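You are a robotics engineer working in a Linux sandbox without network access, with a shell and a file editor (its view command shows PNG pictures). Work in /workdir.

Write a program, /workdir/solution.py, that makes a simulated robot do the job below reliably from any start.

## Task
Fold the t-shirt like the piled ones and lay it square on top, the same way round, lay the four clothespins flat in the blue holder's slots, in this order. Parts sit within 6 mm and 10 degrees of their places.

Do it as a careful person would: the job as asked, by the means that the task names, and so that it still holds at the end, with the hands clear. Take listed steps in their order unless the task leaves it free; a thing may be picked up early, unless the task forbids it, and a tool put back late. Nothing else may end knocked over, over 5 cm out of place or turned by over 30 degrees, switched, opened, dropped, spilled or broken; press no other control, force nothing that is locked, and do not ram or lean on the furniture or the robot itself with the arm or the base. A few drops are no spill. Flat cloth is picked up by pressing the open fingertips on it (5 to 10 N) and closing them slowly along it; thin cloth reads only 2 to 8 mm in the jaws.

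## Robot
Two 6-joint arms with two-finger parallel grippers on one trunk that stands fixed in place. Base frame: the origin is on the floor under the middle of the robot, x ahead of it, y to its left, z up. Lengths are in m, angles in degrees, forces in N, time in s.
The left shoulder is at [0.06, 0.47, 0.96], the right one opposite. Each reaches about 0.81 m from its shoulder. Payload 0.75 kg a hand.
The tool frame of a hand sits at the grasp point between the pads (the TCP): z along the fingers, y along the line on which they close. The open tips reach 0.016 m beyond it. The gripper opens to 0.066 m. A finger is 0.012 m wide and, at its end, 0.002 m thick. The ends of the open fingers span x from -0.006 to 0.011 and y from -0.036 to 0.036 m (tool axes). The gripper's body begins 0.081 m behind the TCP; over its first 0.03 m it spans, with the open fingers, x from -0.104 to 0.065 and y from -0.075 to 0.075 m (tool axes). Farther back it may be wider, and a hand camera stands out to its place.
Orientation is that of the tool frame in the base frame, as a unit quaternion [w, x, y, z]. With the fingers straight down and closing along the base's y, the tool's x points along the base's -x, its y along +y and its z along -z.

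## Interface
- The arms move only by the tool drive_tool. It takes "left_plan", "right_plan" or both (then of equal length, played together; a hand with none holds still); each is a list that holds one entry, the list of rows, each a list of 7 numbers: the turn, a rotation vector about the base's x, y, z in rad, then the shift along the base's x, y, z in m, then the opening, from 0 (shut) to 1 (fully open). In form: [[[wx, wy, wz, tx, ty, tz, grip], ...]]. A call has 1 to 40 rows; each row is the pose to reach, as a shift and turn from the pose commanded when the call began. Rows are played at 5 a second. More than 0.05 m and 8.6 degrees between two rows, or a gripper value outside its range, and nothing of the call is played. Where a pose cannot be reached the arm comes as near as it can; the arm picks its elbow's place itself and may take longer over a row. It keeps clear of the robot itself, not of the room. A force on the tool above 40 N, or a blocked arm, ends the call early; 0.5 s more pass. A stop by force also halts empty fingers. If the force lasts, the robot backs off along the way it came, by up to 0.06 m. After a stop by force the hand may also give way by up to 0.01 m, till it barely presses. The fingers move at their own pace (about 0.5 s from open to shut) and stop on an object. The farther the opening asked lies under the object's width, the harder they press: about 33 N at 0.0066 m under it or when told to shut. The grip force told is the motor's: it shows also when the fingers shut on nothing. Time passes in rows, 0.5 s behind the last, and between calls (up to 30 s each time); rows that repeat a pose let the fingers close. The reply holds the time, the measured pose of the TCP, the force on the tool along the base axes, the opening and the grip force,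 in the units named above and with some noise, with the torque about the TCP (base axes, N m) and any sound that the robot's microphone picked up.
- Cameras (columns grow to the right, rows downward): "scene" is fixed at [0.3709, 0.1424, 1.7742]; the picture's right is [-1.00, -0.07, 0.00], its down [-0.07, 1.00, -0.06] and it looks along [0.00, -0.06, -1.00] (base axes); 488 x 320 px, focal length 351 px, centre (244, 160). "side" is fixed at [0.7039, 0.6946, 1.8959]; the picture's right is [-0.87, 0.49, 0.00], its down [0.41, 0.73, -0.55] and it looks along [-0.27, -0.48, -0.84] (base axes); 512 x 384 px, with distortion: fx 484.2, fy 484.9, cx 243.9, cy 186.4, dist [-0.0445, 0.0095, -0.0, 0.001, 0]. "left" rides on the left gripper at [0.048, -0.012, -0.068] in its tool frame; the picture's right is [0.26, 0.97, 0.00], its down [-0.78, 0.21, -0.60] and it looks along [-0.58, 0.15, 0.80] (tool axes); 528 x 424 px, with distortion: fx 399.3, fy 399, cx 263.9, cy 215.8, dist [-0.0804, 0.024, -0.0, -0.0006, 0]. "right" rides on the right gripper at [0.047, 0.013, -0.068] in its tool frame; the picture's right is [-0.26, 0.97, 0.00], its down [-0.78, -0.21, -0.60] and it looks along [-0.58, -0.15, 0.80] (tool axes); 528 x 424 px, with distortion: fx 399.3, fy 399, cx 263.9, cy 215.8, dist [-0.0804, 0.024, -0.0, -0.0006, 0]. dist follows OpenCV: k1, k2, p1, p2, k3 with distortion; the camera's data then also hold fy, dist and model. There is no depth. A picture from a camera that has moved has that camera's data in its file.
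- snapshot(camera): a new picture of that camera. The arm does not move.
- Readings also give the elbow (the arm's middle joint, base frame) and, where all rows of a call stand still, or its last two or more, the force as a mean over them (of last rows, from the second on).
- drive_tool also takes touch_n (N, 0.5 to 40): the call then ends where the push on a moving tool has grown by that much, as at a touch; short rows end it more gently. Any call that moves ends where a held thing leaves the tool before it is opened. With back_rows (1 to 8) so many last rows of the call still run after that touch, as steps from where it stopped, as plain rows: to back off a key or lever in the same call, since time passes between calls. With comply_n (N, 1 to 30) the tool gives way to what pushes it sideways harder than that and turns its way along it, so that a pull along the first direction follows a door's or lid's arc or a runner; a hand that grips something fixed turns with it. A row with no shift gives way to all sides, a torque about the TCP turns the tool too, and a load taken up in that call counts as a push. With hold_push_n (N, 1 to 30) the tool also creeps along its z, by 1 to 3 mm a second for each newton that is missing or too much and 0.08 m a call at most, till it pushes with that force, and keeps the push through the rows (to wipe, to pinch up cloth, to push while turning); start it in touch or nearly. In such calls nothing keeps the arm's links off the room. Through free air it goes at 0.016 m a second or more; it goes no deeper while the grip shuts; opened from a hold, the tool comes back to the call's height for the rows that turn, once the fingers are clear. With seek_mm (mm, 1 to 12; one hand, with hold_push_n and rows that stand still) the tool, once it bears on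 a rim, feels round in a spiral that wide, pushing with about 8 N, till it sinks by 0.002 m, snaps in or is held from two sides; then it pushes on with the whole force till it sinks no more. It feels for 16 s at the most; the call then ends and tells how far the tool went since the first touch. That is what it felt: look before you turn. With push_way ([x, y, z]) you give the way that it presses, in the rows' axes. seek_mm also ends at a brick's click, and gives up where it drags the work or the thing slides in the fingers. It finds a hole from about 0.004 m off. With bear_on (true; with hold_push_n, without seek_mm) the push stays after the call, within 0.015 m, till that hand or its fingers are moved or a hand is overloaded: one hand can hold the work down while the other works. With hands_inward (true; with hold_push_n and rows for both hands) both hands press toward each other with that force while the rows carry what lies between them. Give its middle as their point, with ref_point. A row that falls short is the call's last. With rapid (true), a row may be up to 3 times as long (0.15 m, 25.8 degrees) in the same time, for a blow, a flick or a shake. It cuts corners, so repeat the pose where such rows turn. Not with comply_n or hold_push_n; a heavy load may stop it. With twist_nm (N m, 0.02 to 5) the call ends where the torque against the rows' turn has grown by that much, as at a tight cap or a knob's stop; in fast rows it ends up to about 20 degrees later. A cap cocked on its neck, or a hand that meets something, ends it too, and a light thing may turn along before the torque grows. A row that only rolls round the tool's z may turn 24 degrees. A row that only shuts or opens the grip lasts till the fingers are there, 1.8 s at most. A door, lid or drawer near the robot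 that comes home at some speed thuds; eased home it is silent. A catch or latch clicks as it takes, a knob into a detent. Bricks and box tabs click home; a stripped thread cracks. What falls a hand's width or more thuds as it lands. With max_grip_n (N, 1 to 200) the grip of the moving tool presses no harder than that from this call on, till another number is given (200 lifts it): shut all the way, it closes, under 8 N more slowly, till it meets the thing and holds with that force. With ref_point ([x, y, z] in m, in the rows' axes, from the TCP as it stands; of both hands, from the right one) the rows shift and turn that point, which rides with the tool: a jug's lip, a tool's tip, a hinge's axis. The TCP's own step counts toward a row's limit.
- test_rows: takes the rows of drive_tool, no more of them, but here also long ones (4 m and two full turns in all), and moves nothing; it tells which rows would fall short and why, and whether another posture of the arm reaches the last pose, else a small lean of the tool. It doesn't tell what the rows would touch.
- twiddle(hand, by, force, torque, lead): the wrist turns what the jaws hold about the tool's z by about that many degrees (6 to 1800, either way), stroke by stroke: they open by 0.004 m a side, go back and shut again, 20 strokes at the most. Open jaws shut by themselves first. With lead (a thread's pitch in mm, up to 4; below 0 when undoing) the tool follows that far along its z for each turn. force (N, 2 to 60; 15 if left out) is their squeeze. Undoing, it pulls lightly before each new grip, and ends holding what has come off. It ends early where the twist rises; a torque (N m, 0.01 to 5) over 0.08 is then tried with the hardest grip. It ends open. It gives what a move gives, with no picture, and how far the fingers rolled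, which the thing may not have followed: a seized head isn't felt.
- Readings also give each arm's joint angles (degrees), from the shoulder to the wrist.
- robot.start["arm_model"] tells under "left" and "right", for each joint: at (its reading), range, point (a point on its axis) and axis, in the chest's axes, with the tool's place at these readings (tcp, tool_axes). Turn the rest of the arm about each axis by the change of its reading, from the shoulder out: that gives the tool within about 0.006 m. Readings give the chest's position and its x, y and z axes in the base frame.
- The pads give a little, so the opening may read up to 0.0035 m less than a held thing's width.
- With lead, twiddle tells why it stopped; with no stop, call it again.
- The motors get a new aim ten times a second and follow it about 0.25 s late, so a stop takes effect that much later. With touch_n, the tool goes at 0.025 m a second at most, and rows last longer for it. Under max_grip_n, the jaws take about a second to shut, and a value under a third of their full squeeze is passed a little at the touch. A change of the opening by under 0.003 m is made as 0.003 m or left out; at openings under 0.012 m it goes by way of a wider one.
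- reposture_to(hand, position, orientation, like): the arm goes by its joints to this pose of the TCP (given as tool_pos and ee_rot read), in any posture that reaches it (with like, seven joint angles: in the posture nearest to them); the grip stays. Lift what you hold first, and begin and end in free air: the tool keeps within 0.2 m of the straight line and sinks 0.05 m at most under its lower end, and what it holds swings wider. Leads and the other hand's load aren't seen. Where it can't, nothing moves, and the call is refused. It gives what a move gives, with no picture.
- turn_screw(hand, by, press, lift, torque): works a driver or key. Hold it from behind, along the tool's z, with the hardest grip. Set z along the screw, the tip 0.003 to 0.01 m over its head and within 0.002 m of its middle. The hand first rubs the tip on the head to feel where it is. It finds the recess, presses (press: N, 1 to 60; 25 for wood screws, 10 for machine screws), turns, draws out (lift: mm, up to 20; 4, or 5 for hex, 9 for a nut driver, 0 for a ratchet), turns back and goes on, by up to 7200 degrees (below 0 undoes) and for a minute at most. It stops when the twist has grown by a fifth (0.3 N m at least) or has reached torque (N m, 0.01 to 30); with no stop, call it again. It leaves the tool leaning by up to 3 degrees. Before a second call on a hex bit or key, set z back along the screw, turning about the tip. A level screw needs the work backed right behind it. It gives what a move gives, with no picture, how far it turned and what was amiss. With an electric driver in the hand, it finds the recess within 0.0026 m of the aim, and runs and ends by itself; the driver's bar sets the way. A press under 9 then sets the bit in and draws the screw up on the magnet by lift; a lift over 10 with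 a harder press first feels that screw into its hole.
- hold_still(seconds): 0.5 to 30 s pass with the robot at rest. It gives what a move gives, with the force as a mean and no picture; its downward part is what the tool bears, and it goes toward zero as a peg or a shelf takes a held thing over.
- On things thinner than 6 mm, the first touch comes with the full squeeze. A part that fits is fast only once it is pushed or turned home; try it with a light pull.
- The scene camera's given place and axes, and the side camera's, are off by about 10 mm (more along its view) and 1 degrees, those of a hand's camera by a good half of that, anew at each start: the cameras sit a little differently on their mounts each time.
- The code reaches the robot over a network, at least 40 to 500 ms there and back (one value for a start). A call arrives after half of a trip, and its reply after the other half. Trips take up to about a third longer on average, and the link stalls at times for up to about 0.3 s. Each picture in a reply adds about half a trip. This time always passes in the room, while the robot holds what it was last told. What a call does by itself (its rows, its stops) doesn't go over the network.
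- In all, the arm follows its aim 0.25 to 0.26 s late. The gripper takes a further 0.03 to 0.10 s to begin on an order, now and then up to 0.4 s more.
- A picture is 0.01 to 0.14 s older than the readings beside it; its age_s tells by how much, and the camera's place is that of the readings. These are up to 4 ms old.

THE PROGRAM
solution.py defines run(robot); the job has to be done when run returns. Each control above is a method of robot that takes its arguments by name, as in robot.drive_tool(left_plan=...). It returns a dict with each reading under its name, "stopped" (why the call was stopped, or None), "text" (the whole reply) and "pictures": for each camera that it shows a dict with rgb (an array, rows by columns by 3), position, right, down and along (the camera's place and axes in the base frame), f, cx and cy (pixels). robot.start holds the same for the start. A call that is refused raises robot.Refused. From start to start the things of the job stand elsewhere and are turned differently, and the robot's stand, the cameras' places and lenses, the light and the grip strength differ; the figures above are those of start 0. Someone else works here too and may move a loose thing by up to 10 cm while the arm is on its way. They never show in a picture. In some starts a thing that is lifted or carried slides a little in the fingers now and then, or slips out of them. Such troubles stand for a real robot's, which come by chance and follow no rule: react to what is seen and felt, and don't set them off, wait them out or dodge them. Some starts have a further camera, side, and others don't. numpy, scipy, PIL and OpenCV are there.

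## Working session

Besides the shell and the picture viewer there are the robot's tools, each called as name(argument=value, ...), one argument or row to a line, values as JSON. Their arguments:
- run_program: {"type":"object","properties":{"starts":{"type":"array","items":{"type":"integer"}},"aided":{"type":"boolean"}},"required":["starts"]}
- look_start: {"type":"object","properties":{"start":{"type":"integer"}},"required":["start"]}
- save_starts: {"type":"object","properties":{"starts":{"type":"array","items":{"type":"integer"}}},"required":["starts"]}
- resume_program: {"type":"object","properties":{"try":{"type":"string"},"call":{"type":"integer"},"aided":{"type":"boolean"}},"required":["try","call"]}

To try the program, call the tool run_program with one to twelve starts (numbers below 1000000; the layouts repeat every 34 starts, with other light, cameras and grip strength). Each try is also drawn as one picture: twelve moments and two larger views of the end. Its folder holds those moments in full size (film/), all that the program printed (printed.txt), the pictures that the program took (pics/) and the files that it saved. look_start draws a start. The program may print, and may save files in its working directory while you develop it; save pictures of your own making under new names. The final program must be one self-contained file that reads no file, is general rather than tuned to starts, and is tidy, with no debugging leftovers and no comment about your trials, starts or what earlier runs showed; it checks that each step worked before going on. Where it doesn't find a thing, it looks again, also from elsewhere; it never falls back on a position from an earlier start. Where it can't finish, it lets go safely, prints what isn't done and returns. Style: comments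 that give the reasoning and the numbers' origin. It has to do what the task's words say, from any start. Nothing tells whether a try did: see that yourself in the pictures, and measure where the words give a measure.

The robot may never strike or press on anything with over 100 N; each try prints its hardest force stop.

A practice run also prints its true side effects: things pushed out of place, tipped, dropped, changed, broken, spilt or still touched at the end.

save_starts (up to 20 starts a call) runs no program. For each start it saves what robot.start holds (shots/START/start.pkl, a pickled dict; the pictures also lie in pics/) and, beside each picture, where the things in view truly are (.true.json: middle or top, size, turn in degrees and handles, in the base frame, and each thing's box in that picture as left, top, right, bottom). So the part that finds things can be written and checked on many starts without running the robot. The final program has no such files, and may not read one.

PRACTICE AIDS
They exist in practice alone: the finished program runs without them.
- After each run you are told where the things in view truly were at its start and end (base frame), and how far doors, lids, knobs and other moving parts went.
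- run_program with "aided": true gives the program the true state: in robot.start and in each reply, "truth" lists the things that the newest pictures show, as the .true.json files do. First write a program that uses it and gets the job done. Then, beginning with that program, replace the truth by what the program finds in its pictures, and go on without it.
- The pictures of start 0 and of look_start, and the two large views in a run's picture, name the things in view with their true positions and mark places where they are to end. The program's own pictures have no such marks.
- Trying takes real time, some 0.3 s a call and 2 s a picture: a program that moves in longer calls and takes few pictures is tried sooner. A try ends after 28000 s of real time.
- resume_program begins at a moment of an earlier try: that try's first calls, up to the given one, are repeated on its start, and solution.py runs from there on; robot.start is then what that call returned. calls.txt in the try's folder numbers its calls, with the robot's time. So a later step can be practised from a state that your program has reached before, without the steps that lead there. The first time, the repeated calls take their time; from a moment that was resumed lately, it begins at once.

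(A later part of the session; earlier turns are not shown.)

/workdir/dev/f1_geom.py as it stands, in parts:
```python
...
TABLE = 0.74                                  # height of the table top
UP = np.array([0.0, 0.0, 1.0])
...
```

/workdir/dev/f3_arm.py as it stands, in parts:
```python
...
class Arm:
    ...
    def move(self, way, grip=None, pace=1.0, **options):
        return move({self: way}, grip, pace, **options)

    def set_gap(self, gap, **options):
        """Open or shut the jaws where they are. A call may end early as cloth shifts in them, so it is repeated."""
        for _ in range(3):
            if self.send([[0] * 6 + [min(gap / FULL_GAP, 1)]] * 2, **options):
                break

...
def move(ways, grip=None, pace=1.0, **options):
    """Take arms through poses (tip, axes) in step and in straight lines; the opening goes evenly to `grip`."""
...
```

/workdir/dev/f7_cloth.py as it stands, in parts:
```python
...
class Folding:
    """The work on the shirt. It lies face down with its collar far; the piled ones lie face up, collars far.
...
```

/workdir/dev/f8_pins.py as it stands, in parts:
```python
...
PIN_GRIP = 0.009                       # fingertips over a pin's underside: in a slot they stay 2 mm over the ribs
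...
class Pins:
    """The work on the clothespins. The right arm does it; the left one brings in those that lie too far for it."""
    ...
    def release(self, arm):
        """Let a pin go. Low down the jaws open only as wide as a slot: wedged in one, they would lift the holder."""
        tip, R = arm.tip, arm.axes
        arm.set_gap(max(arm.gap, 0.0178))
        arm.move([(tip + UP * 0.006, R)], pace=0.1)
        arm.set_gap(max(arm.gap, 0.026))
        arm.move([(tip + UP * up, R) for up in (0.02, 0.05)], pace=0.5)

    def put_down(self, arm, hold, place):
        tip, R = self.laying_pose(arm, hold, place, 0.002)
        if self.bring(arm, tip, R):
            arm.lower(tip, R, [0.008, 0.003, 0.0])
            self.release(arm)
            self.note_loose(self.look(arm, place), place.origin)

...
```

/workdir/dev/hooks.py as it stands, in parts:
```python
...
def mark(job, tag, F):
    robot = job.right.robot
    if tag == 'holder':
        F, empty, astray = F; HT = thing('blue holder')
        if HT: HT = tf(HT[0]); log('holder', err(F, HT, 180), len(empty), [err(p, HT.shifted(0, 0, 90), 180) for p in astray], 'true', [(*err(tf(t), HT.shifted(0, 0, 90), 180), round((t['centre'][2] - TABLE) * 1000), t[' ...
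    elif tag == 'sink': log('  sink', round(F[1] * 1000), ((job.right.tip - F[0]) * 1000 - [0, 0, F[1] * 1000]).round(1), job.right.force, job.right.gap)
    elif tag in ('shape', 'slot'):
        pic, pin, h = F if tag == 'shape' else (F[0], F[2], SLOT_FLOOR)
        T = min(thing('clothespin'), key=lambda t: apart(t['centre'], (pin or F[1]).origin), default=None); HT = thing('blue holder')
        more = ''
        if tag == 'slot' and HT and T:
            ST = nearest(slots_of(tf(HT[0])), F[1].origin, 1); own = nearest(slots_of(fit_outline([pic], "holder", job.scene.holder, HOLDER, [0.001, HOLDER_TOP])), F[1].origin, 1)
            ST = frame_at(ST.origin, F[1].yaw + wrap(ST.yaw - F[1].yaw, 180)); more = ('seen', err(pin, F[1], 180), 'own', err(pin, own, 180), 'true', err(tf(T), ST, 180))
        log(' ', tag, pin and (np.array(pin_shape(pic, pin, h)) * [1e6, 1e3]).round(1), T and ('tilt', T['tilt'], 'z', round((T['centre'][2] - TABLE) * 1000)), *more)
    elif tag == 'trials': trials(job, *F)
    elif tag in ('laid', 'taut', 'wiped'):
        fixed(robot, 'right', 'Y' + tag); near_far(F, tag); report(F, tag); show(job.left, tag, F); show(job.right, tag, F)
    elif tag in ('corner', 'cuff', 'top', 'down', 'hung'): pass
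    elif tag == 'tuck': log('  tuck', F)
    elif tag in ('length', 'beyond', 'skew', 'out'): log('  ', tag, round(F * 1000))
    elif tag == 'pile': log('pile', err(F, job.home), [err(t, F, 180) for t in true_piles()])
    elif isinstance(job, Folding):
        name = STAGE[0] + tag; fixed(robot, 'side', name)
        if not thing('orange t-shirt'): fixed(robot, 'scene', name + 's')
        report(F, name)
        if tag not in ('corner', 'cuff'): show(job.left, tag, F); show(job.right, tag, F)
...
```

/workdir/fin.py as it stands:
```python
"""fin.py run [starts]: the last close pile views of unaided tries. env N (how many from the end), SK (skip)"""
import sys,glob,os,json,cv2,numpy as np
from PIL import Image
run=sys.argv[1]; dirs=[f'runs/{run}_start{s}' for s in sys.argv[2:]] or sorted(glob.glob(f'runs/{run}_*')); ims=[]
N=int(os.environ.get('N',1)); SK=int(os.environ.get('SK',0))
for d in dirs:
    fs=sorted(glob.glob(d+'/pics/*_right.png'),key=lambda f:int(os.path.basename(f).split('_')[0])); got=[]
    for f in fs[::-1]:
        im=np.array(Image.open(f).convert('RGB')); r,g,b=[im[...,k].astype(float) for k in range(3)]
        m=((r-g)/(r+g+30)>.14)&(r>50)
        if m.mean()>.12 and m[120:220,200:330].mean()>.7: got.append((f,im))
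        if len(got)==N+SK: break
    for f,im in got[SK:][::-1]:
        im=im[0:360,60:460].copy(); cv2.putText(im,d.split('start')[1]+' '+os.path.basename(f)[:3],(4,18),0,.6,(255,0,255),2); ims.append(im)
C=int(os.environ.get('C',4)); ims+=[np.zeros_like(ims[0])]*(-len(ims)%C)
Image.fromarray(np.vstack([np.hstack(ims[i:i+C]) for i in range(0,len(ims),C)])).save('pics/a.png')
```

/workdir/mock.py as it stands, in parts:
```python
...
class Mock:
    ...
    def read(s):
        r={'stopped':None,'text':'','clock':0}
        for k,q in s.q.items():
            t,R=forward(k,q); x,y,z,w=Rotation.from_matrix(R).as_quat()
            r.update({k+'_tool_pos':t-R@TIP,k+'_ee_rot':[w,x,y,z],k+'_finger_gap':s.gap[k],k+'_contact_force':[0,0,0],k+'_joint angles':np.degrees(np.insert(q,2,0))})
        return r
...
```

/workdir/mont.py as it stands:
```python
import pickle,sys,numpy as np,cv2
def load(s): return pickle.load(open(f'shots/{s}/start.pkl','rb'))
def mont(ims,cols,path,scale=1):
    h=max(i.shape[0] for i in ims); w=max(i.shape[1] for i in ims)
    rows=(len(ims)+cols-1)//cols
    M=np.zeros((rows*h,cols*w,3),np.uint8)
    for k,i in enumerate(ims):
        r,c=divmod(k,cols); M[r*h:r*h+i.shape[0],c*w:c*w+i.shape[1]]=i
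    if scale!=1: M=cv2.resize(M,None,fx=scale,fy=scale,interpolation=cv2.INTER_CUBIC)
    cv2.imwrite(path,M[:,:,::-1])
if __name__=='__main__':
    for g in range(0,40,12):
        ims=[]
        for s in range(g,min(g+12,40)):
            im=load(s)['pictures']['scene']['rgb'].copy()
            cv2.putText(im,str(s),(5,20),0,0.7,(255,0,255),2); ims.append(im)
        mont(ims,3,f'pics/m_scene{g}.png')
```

View /workdir/runs/049_start5013/film.png

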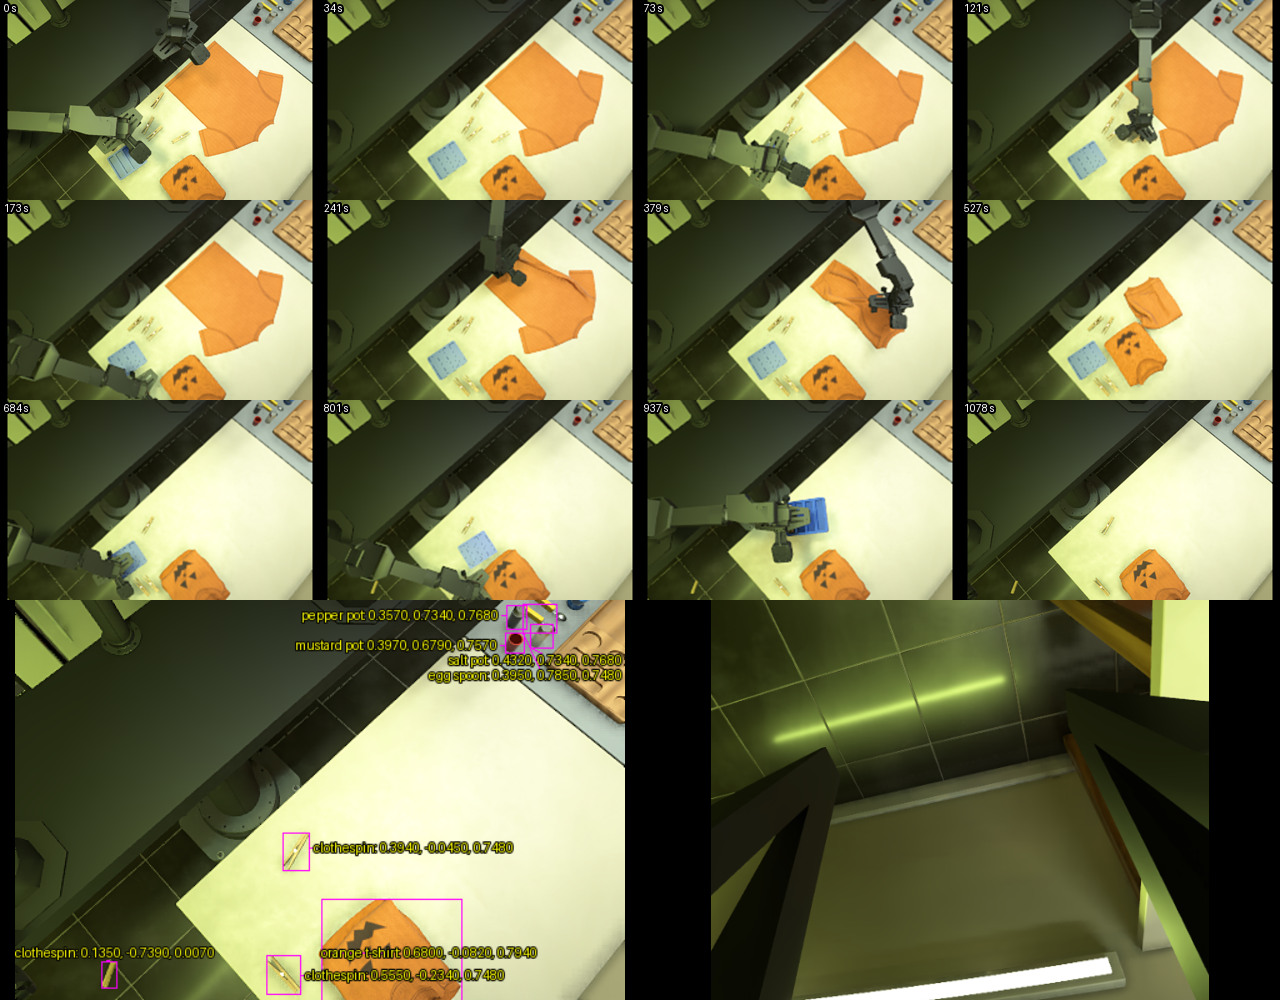

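```bash
cd /workdir; cat dev/f8*.py; ls runs/049_start5013/pics/*.png | sed 's/.*\///; s/.png//' | tr '\n' ' '; awk '$1>395' runs/049_start5013/calls.txt | awk '{printf "%s:%s:%s ", $1,$2,substr($4,1,2)}'
```

```text
# ---------------------------------------------------------------- pins

PIN_GRIP = 0.009                       # fingertips over a pin's underside: in a slot they stay 2 mm over the ribs
PIN_OPENING = 0.03                     # 7 mm to spare on either side of a pin
PIN_FORCE = 15                         # half the full squeeze: ample for a few grams, and a pin's jaws stay shut
PIN_REACH = 0.64                       # farther from a shoulder, the fingers lean too much to take a pin squarely
ROLL = 54                              # a square bar tips over past 45 degrees; the gripper still clears the table

# How a pin lies in the hand: how far its middle is ahead of the fingertips, their lean along it,
# and whether it lay on its side.
Hold = namedtuple("Hold", "ahead lean on_side")


def clearance(pin, polygons, half=0.042):
    """How far a pin's axis stays outside all of some convex polygons."""
    points = np.array([pin(u, 0)[:2] for u in (-half, 0, half)])
    return min((signed_distance(points, polygon).min() for polygon in polygons), default=1.0)


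def lies_in(slot, pin, along, across):
    """Whether a pin's middle is this near a slot's along it, and both its ends this near across it."""
    ends = slot.local([pin(-0.03, 0), pin(0.03, 0)])
    return abs(ends[:, 0].mean()) < along and abs(ends[:, 1]).max() < across


def holds_pin(arm):
    """The jaws read 13.5 to 15.5 mm on a pin's middle, and 12 mm on its nose."""
    return 0.0128 < arm.gap < 0.021


class Pins:
    """The work on the clothespins. The right arm does it; the left one brings in those that lie too far for it."""

    def __init__(self, left, right, scene):
        self.left, self.right, self.scene = left, right, scene
        self.put_off = []              # the places of pins that have given trouble

    def off_holder(self, pin):
        return signed_distance(self.scene.holder.local([pin.origin]), HOLDER)[0]

    def on_table(self, pins):
        """Those of some pins that lie neither on the holder nor, as a part of the print may seem to, on the pile."""
        return [pin for pin in pins if self.off_holder(pin) > 0.005
                and signed_distance(self.scene.pile.local([pin.origin]), PILE)[0] > -0.01]

    def trouble(self, pin):
        """Pins near the holder go first, and those that have given trouble last."""
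        return self.off_holder(pin) + sum(apart(pin.origin, other.origin) < 0.018 for other in self.put_off)

    def arm_for(self, pin):
        far = self.right.distance(pin.origin) > max(PIN_REACH, self.left.distance(pin.origin))
        return self.left if far else self.right

    def look(self, arm, place, height=0.0, aside=0.03):
        """A close picture along a frame. The camera rides `aside` of what it shows; this puts it straight above."""
        yaw = arm.easy_yaw(place.origin, place.yaw)
        arm.rise(0.12)
        return arm.view(place(0, 0, height) - unit(yaw + 90) * aside * MIRROR[arm.side], 0.23, yaw)

    def note_loose(self, picture, near):
        """Bring the list of loose pins up to date with a picture."""
        seen = self.on_table(find_pins(picture, near, 0.14))
        self.scene.loose = seen + [pin for pin in self.scene.loose
                                   if not nearest(seen, pin.origin, 0.018) and apart(pin.origin, near) > 0.018]

    def search(self, count):
        """Look over the table till this many loose pins are known."""
        for pictures in scan(self.right, self.scene.shirt):
            self.scene.holder = find_holder(pictures) or self.scene.holder
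            self.scene.loose, sure = map(self.on_table, pins_in(pictures))
            if len(sure) >= count:
                self.scene.loose = sure
                return

    def pick(self, arm, pin, height=0.0):
        """Lift the pin at or near a frame. Returns its hold, or None if it was not got."""
        for _ in range(3):
            picture = self.look(arm, pin, height)
            self.note_loose(picture, pin.origin)
            seen = nearest(find_pins(picture, pin.origin, 0.08, height), pin.origin, 0.025)
            if not seen:
                return None
            shift, pin = apart(seen.origin, pin.origin), seen
            if shift < 0.012:
                break
        yaw = arm.easy_yaw(pin.origin, pin.yaw)
        tip, R = arm.reaching(pin(0, 0, height + PIN_GRIP), tool_axes(yaw))
        arm.move([(tip + UP * 0.05, R)], PIN_OPENING / FULL_GAP)
        # A hand that stays high has a finger on something. On the holder, that may be a pin under this one.
        if arm.lower(tip, R, [0.028, 0.014, 0.005, 0.0]) or height:
            arm.set_gap(0, max_grip_n=PIN_FORCE)
        hold = Hold((pin.origin - arm.tip) @ unit(yaw),                # sideways, the jaws centre it
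                    np.degrees(np.arctan2(arm.axes[:, 2] @ unit(yaw), -arm.axes[2, 2])),
                    pin_shape(picture, pin, height)[0] < FLAT_HOLLOW / 2)
        mark(self, "shape", (picture, pin, height))
        if holds_pin(arm):
            arm.rise(0.05)
        if not holds_pin(arm):
            self.release(arm)
            self.put_off.append(pin)
            return None
        self.scene.loose = [other for other in self.scene.loose if apart(other.origin, pin.origin) > 0.018]
        return hold

    def laying_pose(self, arm, hold, place, height):
        """The pose that puts the held pin level at a frame, with its underside this high."""
        yaw = arm.easy_yaw(place.origin, place.yaw)
        return arm.reaching(place(0, 0, height + PIN_GRIP) - unit(yaw) * hold.ahead, tool_axes(yaw, hold.lean))

    def bring(self, arm, tip, R):
        """Carry the held pin to just over a pose. False if it slipped out on the way."""
        # Carried low, a pin that slips does not bounce far; near the pile it has to go higher.
        clear = signed_distance(self.scene.pile.local(np.linspace(arm.tip, tip, 12)), PILE).min()
        level = 0.05 if clear > 0.07 else 0.13
        arm.rise(level)
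        arm.travel(np.r_[tip[:2], TABLE + level], R)
        arm.lower(tip, R, [0.025, 0.015])
        return arm.gap > 0.007

    def release(self, arm):
        """Let a pin go. Low down the jaws open only as wide as a slot: wedged in one, they would lift the holder."""
        tip, R = arm.tip, arm.axes
        arm.set_gap(max(arm.gap, 0.0178))
        arm.move([(tip + UP * 0.006, R)], pace=0.1)
        arm.set_gap(max(arm.gap, 0.026))
        arm.move([(tip + UP * up, R) for up in (0.02, 0.05)], pace=0.5)

    def put_down(self, arm, hold, place):
        tip, R = self.laying_pose(arm, hold, place, 0.002)
        if self.bring(arm, tip, R):
            arm.lower(tip, R, [0.008, 0.003, 0.0])
            self.release(arm)
            self.note_loose(self.look(arm, place), place.origin)

    def sinks(self, tip, R):
        """Lower the held pin to a pose. False if it meets a rib 7 mm higher, which pushes back with about 10 N."""
        for height in (0.01, 0.004, 0.001):
            self.right.lower(tip, R, [height])
            mark(self, "sink", (tip, height))
            if self.right.force[2] > 7:
                return False
        return True

    def put_in_slot(self, hold, slot):
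        """Set the held pin on a slot's floor; dropped from over the ribs, it may stay leaning on one."""
        right = self.right
        if not self.bring(right, *self.laying_pose(right, hold, slot, SLOT_FLOOR)):
            return
        for u, v in ((0, 0), (0.003, 0), (-0.003, 0), (0, 0.003), (0, -0.003)):
            tip, R = self.laying_pose(right, hold, slot.shifted(u, v), SLOT_FLOOR)
            if u or v:
                right.move([(right.tip + UP * 0.015, R), (tip + UP * 0.024, R), (tip + UP * 0.016, R)], pace=0.5)
            if self.sinks(tip, R):
                return self.release(right)
        self.put_by_holder(hold)

    def roll_over(self, hold):
        """Lay the held pin down a quarter turn rolled: the hand leans across it till it stands on an edge, past its
        balance, and then draws the lower finger from under it."""
        right, place = self.right, self.place_by_holder(behind=0.16)
        if not place or abs(hold.lean) > 5:            # leaning along the pin as well, the gripper would meet the table
            return self.put_by_holder(hold)
        # The pin's lowest edge is 0.012 m under the fingertips; short of the table, it would tip back over them.
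        tip, upright = place(0, 0, 0.0105), tool_axes(right.easy_yaw(place.origin, place.yaw))
        R = tipped(ROLL, place.yaw + 90) @ upright
        if self.bring(right, *right.reaching(tip + UP * 0.015, upright)):
            right.lower(tip, R, [0.03, 0.012, 0.004, 0.0])
            right.set_gap(0.021)
            right.move([(tip - place.v * 0.025, R)], pace=0.2)
            right.rise(0.1)
            right.move([right.reaching(right.tip, upright)])
            self.note_loose(self.look(right, place), place.origin)

    def free_places(self, reaching, yaws, taken):
        """Frames on the table that some arms reach, with room for a pin and the fingers beside some polygons."""
        points = self.scene.holder.grid(0.3, 0.012).reshape(-1, 3)
        places = [frame_at(point, yaw) for point in points[signed_distance(points[:, :2], self.scene.table) < 0]
                  if point[0] > 0.26 and max(arm.distance(point) for arm in reaching) < PIN_REACH - 0.01
                  for yaw in yaws]
        return [place for place in places if clearance(place, taken, 0.03) > 0.026]

    def taken(self, but=None):
        """The polygons of what stands on the table, the flat shirt apart."""
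        things = [(self.scene.holder, HOLDER), (self.scene.pile, PILE)]
        return [footprint(thing) for thing in things + [(pin, PIN) for pin in self.scene.loose if pin is not but]]

    def place_by_holder(self, behind=0.0):
        """The free place nearest the holder that has room for a leaning gripper so far `behind` it, or None."""
        taken, holder = self.taken(), self.scene.holder.origin
        places = sorted(self.free_places([self.right], (-90, -60, -30, 0), taken),
                        key=lambda place: apart(place.origin, holder))
        for place in places:
            strips = [place.shifted(0, v) for v in np.linspace(0, -behind, 6)]
            if strips[-1].origin[0] > TRUNK + 0.02 and min(clearance(strip, taken) for strip in strips) > 0.025:
                return place

    def put_by_holder(self, hold):
        """Lay the held pin on the table, to be taken again after the others."""
        place = self.place_by_holder()
        if not place:
            raise Unfinished("there is no room to lay one of them down")
        self.put_down(self.right, hold, place)
        self.put_off.append(place)

    def set_aside(self, pin, areas=(), blocked=()):
        """Move a pin within the right arm's reach, off `blocked` and as far as possible out of `areas`.

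        False if there is no better place for it.
        """
        arm = self.arm_for(pin)
        place = max(self.free_places([arm, self.right], (0, 90), self.taken(but=pin) + list(blocked)), default=None,
                    key=lambda place: min(clearance(place, areas), 0.05) - apart(place.origin, pin.origin) / 20)
        if not place or arm is self.right and clearance(place, areas) < clearance(pin, areas) + 0.01:
            return False
        if arm is self.left:
            self.right.park()
        if hold := self.pick(arm, pin):
            self.put_down(arm, hold, place)
        if arm is self.left:
            arm.park()
        return True

    def clear_away(self, areas):
        """Move the loose pins out of some areas, as far as there is room for them beside the flat shirt."""
        shirt = footprint((self.scene.shirt, SHIRT))
        for _ in range(10):
            if len(self.scene.loose) < 4:
                self.search(4)
            pins = sorted(self.scene.loose, key=lambda pin: clearance(pin, areas))
            if not any(self.set_aside(pin, areas, [shirt]) for pin in pins if clearance(pin, areas) < 0):
                return

    def check_holder(self):
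        """Look at the holder. Returns its empty slots, and the pins that lie on it clearly out of any slot."""
        for _ in range(4):
            picture = self.look(self.right, self.scene.holder.shifted(0, 0, 90), SLOT_FLOOR, aside=0)
            seen = find_holder([picture])
            if not seen:
                self.search(4)
                continue
            shift, self.scene.holder = apart(seen.origin, self.scene.holder.origin), seen
            if shift < 0.012:
                break
        else:
            raise Unfinished("the holder was not found")
        self.note_loose(picture, seen.origin)
        slots = slots_of(seen)
        u, v = np.linspace(-0.04, 0.04, 40)[:, None, None], np.linspace(-0.006, 0.006, 7)[:, None]
        empty = [slot for slot in slots if picture.sample(picture.kinds["wood"], slot(u, v, 0.014)).mean() < 0.1]
        return empty, [pin for pin in find_pins(picture, seen.origin, 0.11, SLOT_FLOOR)
                       if self.off_holder(pin) < 0.005 and not any(lies_in(slot, pin, 0.01, 0.009) for slot in slots)]

    def misfit(self, slot):
        """Look at a slot from straight above. Returns None if a pin lies flat in it, else where to take one out.

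        A pin that is off by more than the slot's play rides on its rim. Within one picture, that shows to 0.5 mm.
        """
        picture = self.look(self.right, slot, SLOT_FLOOR)
        holder = fit_outline([picture], "holder", self.scene.holder, HOLDER, [0.001, HOLDER_TOP])
        slot = nearest(slots_of(holder), slot.origin, 1.0)
        pin = measure_pin(picture, slot, SLOT_FLOOR)
        mark(self, "slot", (picture, slot, pin))
        if not pin:
            return slot
        hollow, width = pin_shape(picture, pin, SLOT_FLOOR)
        return None if lies_in(slot, pin, 0.0033, 0.005) and hollow > FLAT_HOLLOW and width < FLAT_WIDTH else pin

    def take_out(self, pin):
        """Move a pin from the holder to the table, where it shows how it lies."""
        if hold := self.pick(self.right, pin, SLOT_FLOOR):
            self.put_by_holder(hold)

    def fill_slots(self):
        for _ in range(16):
            empty, astray = self.check_holder()
            mark(self, "holder", (self.scene.holder, empty, astray))
            if astray:
                self.take_out(astray[0])
                continue
            if not empty:
                return
            if not self.scene.loose:
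                self.search(len(empty))
            pin = min(self.scene.loose, key=self.trouble, default=None)
            if not pin or self.arm_for(pin) is self.left and self.set_aside(pin):
                continue
            hold = self.pick(self.right, pin)
            if hold and hold.on_side:
                self.roll_over(hold)
            elif hold:
                self.put_in_slot(hold, empty[0])
        raise Unfinished("not all of them are in the holder")

    def fill_holder(self):
        misfits = []
        for _ in range(TRIES):
            for pin in misfits:
                self.take_out(pin)
            self.fill_slots()
            misfits = list(filter(None, map(self.misfit, slots_of(self.scene.holder))))
            if not misfits:
                return
        raise Unfinished("not all of them seem to lie flat in their slots")
000_left 000_right 000_scene 000_side 004_scene 007_right 009_right 012_right 014_right 017_right 022_left 025_left 027_left 030_left 032_left 035_left 041_right 044_right 046_right 049_right 051_right 054_right 057_right 059_right 063_left 067_left 091_left 097_right 120_right 122_right 146_right 151_left 163_left 166_left 179_left 181_left 191_left 193_left 196_left 209_left 212_left 223_left 225_left 243_left 245_left 262_left 264_left 270_left 271_right 279_left 280_right 288_left 298_left 302_right 304_right 313_right 315_right 319_left 355_right 362_right 364_right 373_right 375_right 382_right 384_right 405_right 408_right 410_right 412_right 415_right 417_right 419_right 421_right 423_right 425_right 427_right 430_right 434_left 438_right 440_right 442_right 444_right 466_right 468_right 470_right 472_right 475_right 477_right 479_right 481_right 483_right 485_right 487_right 489_right 493_right 495_right 497_right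 499_right 501_right 503_right 505_right 507_right 510_right 512_right 514_right 517_right 519_right 521_right 523_right 525_right 528_right 530_right 532_right 534_right 536_right 538_right 541_right 543_right 545_right 547_right 549_right 552_right 554_right 556_right 558_right 560_right 396:795.8:dr 397:796.9:dr 398:797.9:dr 399:799.0:dr 400:801.1:dr 401:802.3:dr 402:803.8:dr 403:805.9:dr 404:807.3:dr 405:808.4:dr 406:809.4:dr 407:810.5:dr 408:811.5:dr 409:812.8:dr 410:814.0:dr 411:820.1:dr 412:821.5:dr 413:822.8:dr 414:825.0:dr 415:825.3:sn 416:830.7:dr 417:831.0:sn 418:836.1:dr 419:836.5:sn 420:840.7:dr 421:841.0:sn 422:845.4:dr 423:845.8:sn 424:850.7:dr 425:851.1:sn 426:858.2:dr 427:858.5:sn 428:862.3:dr 429:862.7:sn 430:870.7:dr 431:871.0:sn 432:878.4:dr 433:878.7:sn 434:884.5:dr 435:884.8:sn 436:889.8:dr 437:890.2:sn 438:892.4:dr 439:895.8:dr 440:896.1:sn 441:901.1:dr 442:901.5:sn 443:905.6:dr 444:905.9:sn 445:910.2:dr 446:910.5:sn 447:915.0:dr 448:915.3:sn 449:924.1:dr 450:924.5:sn 451:928.3:dr 452:928.7:sn 453:936.6:dr 454:937.1:sn 455:944.3:dr 456:944.7:sn 457:949.5:dr 458:949.8:sn 459:955.0:dr 460:955.4:sn 461:957.5:dr 462:962.0:dr 463:962.4:sn 464:968.0:dr 465:968.4:sn 466:972.6:dr 467:972.9:sn 468:977.7:dr 469:978.0:sn 470:982.5:dr 471:982.8:sn 472:990.5:dr 473:990.9:sn 474:994.3:dr 475:994.6:sn 476:1001.9:dr 477:1002.3:sn 478:1008.5:dr 479:1008.9:sn 480:1012.4:dr 481:1012.8:sn 482:1017.3:dr 483:1017.6:sn 484:1019.3:dr 485:1022.0:dr 486:1022.4:sn 487:1026.9:dr 488:1027.3:sn 489:1031.0:dr 490:1031.3:sn 491:1035.0:dr 492:1035.3:sn 493:1039.0:dr 494:1039.4:sn 495:1045.7:dr 496:1046.1:sn 497:1049.3:dr 498:1049.7:sn 499:1057.0:dr 500:1057.3:sn 501:1063.7:dr 502:1064.0:sn 503:1067.6:dr 504:1068.0:sn 505:1070.4:dr 506:1071.7:dr 507:1072.7:dr 508:1078.0:dr 
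```

```bash
cd /workdir && D=runs/049_start5013/pics; python3 - <<'E'
import glob,cv2,json,numpy as np
from PIL import Image
from mont import mont
ims=[]
for n in (315,319,355,362,364,373,375,382,384,405,408,410,412,415,417,419,421,423,425,427,430,438,440,442,444,466,468,470):
    f=glob.glob(f'runs/049_start5013/pics/{n:03d}_*.png')[0]; im=np.array(Image.open(f).convert('RGB')); im=cv2.resize(im,(280,225)); d=json.load(open(f[:-3]+'json'))
    cv2.putText(im,f"{n} {np.round(d['position'],2).tolist()}",(3,14),0,.45,(255,0,255),1); ims.append(im)
mont(ims,7,'pics/a.png')
E
awk '$1>300 && $1<=415' runs/049_start5013/calls.txt | awk '{printf "%s:%s:%s ", $1,$2,substr($4,1,2)}'; echo; cat $D/355_right.json | head -30 | tr -d '\n '
```

```text
301:588.9:dr 302:590.0:dr 303:595.1:dr 304:597.8:dr 305:599.0:dr 306:600.1:dr 307:602.5:dr 308:604.0:dr 309:607.0:dr 310:607.4:sn 311:608.8:dr 312:610.1:dr 313:611.2:dr 314:615.7:dr 315:619.6:dr 316:620.0:sn 317:623.5:dr 318:623.9:sn 319:627.8:dr 320:628.9:dr 321:630.0:dr 322:632.0:dr 323:636.1:dr 324:637.5:dr 325:639.0:dr 326:641.6:dr 327:642.0:sn 328:646.0:dr 329:646.4:sn 330:647.9:dr 331:649.2:dr 332:650.2:dr 333:654.3:dr 334:657.9:dr 335:658.3:sn 336:664.2:dr 337:664.6:sn 338:666.6:dr 339:667.6:dr 340:668.7:dr 341:669.7:dr 342:670.8:dr 343:672.9:dr 344:674.1:dr 345:679.2:dr 346:680.3:dr 347:681.5:dr 348:682.6:dr 349:683.6:dr 350:684.7:dr 351:686.1:dr 352:687.4:dr 353:693.4:dr 354:695.0:dr 355:696.3:dr 356:698.5:dr 357:698.9:sn 358:701.1:dr 359:706.7:dr 360:707.0:sn 361:712.6:dr 362:713.0:sn 363:716.6:dr 364:717.0:sn 365:721.5:dr 366:721.8:sn 367:726.4:dr 368:726.8:sn 369:733.3:dr 370:733.6:sn 371:736.9:dr 372:737.3:sn 373:744.9:dr 374:745.2:sn 375:751.7:dr 376:752.0:sn 377:755.7:dr 378:756.1:sn 379:760.6:dr 380:761.0:sn 381:763.3:dr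 382:767.8:dr 383:772.3:dr 384:772.6:sn 385:774.0:dr 386:778.5:dr 387:783.1:dr 388:783.5:sn 389:786.1:dr 390:786.5:sn 391:788.8:dr 392:789.1:sn 393:792.2:dr 394:792.7:sn 395:794.8:dr 396:795.8:dr 397:796.9:dr 398:797.9:dr 399:799.0:dr 400:801.1:dr 401:802.3:dr 402:803.8:dr 403:805.9:dr 404:807.3:dr 405:808.4:dr 406:809.4:dr 407:810.5:dr 408:811.5:dr 409:812.8:dr 410:814.0:dr 411:820.1:dr 412:821.5:dr 413:822.8:dr 414:825.0:dr 415:825.3:sn 
{"position":[0.4007,-0.0828,1.1194],"right":[0.3592,0.8936,0.2693],"down":[0.725,-0.4488,0.5224],"along":[0.5877,0.0076,-0.809],"f":399.3,"cx":263.9,"cy":215.8,"fy":399.0,"dist":[-0.0804,0.024,-0.0,-0.0006,0],"model":"radial","age_s":0.052}
```

View /workdir/pics/a.png

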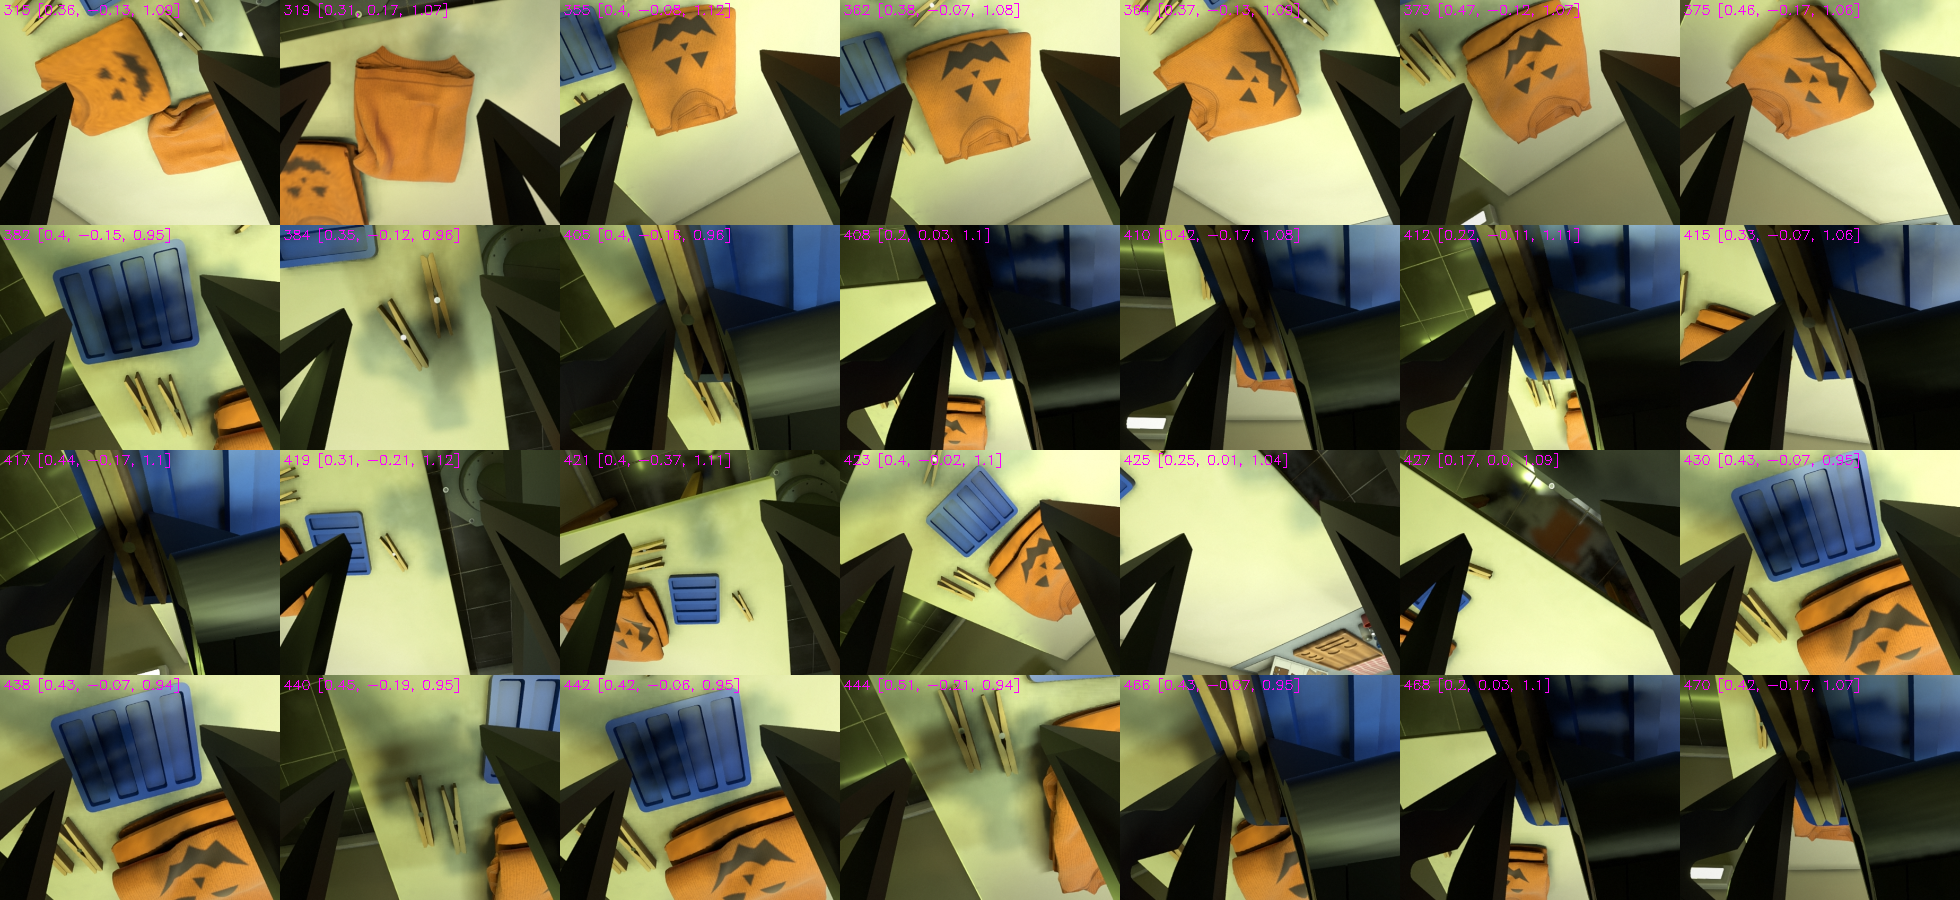

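```bash
cd /workdir && python3 - <<'E'
p='dev/f8_pins.py'
import glob
p=glob.glob('dev/f8*.py')[0]; s=open(p).read()
old=s[s.index("    def release(self, arm):"):s.index("    def put_down(")]
new='''    def release(self, arm):
        """Let a pin go. Low down the jaws open only as wide as a slot: wedged in one, they would lift the holder.

        Jaws that will not open wider after a small rise are still in it. They shut to a pin's width and rise again.
        """
        tip, R = arm.tip, arm.axes
        arm.set_gap(max(arm.gap, 0.0178))
        for up in (0.006, 0.011, 0.016, 0.024):
            arm.move([(tip + UP * up, R)], pace=0.1)
            arm.set_gap(max(arm.gap, 0.027))
            mark(self, "opened", (arm, tip))
            if arm.gap > 0.0245:
                break
            arm.set_gap(0.016)
            mark(self, "eased", (arm, tip))
        arm.move([(tip + UP * up, R) for up in (0.026, 0.05)], pace=0.5)

'''
open(p,'w').write(s.replace(old,new))
p='dev/hooks.py'; s=open(p).read()
s=s.replace("    elif tag == 'tuck':","    elif tag in ('opened', 'eased'): log('  ', tag, F[0].gap, 'z', round((F[1][2] - TABLE) * 1000, 1), round((F[0].tip[2] - TABLE) * 1000, 1), F[0].force, F[0].reading[F[0].side + '_grasp_force'], F[0].reading['clock'], F[0].reading['stopped'])\n    elif tag == 'tuck':")
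open(p,'w').write(s)
open('dev/y9.py','w').write('''VARIANTS = {3: dict(PIN_GRIP=0.004), 12: dict(PIN_GRIP=0.004), 5: dict(PIN_GRIP=0.002), 20: dict(PIN_GRIP=0.002), 17: dict(DZ=0.005), 30: dict(DZ=0.008), 15: dict(DZ=0.005)}
DZ = 0
Folding.fold_and_lay = Folding.return_pile = lambda self: None
def clear_away(self, areas):
    log('offsets', np.degrees(self.right.offsets).round(2), (self.right.shift * 1000).round(1)); self.right.shift = self.right.shift + UP * DZ
Pins.clear_away = clear_away
''')
E
python3 build.py f dbg hooks y9; grep -n "def survey_shirt" -A45 dev/f6_survey.py | head -70; python3 ujudge.py 049; SK=1 python3 fin.py 049
```

```text
27:def survey_shirt(robot, left, right):
28-    """Find the flat shirt and calibrate both arms on it. Returns its frame.
29-
30-    A good fit leaves about 0.002 rad in each picture. If one is far off, all are taken once more.
31-    """
32-    right.park()
33-    left.park()
34-    for judged_by in (np.max, np.median):
35-        shirt, pictures = sight_shirt(robot, left), []
36-        for arm in (right, left):
37-            pictures += [arm.view(shirt(u, v), *how) for u, v, *how in SHIRT_VIEWS[arm.side]]
38-            arm.park()
39-        shirt, misses = calibrate([left, right], pictures, shirt)
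40-        if judged_by(misses) < 0.009:
41-            return shirt
42-    raise Unfinished("the shirt's outline does not fit the pictures")
43-
44-
45-def scan(right, shirt):
46-    """Look at the table from one place after another. Yields all pictures so far after each."""
47-    pictures = []
48-    for u, v, yaw in TABLE_VIEWS:
49-        right.rise(0.14)
50-        pictures.append(right.view(shirt(u, v), 0.4, yaw, -8))
51-        yield pictures
52-
53-
54-def pins_in(pictures):
55-    """All pins that the pictures show, each as the newest picture has it, and those of them that are sure.
56-
57-    What only looks like a pin, such as the shirt's reflection in the floor, shifts from view to view.
58-    """
59-    pins = []
60-    for picture in pictures[::-1]:
61-        if not hasattr(picture, "pins"):
62-            picture.pins = find_pins(picture, picture.on_plane([[264, 170]], TABLE)[0], 0.32)
63-        pins += [pin for pin in picture.pins if not nearest(pins, pin.origin, 0.018)]
64-    return pins, [pin for pin in pins if sum(bool(nearest(p.pins, pin.origin, 0.012)) for p in pictures) > 1]
65-
66-
67-class Scene:
68-    """Where the things were last seen: the flat shirt, the pile, the holder and the pins outside it."""
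69-
70-    def __init__(self, right, shirt):
71-        self.right, self.shirt, self.pile = right, shirt, None
72-        self.rims = [PILE_RIM]         # the heights of the edges that make the pile's outline
5008 support 0.53 moved 12 far 114 left 101 right -103 nearmost -119
5009 support 0.60 moved 20 far 104 left 99 right -96 nearmost -115
5010 support 0.70 moved 17 far 104 left 107 right -94 nearmost -116
5011 support 0.65 moved 23 far 111 left 99 right -99 nearmost -114
5012 support 0.44 moved 17 far 96 left 85 right -102 nearmost -125
5013 support 0.02 moved 306 far 126 left -165 right -170 nearmost 124
5014 support 0.66 moved 24 far 112 left 107 right -89 nearmost -128
5015 support 0.63 moved 22 far 112 left 97 right -97 nearmost -115
5016 support 0.65 moved 19 far 114 left 102 right -97 nearmost -112
5017 support 0.24 moved 12 far 133 left 103 right -114 nearmost -127
5018 support 0.63 moved 16 far 109 left 102 right -94 nearmost -120
5019 support 0.62 moved 23 far 108 left 91 right -97 nearmost -117
```

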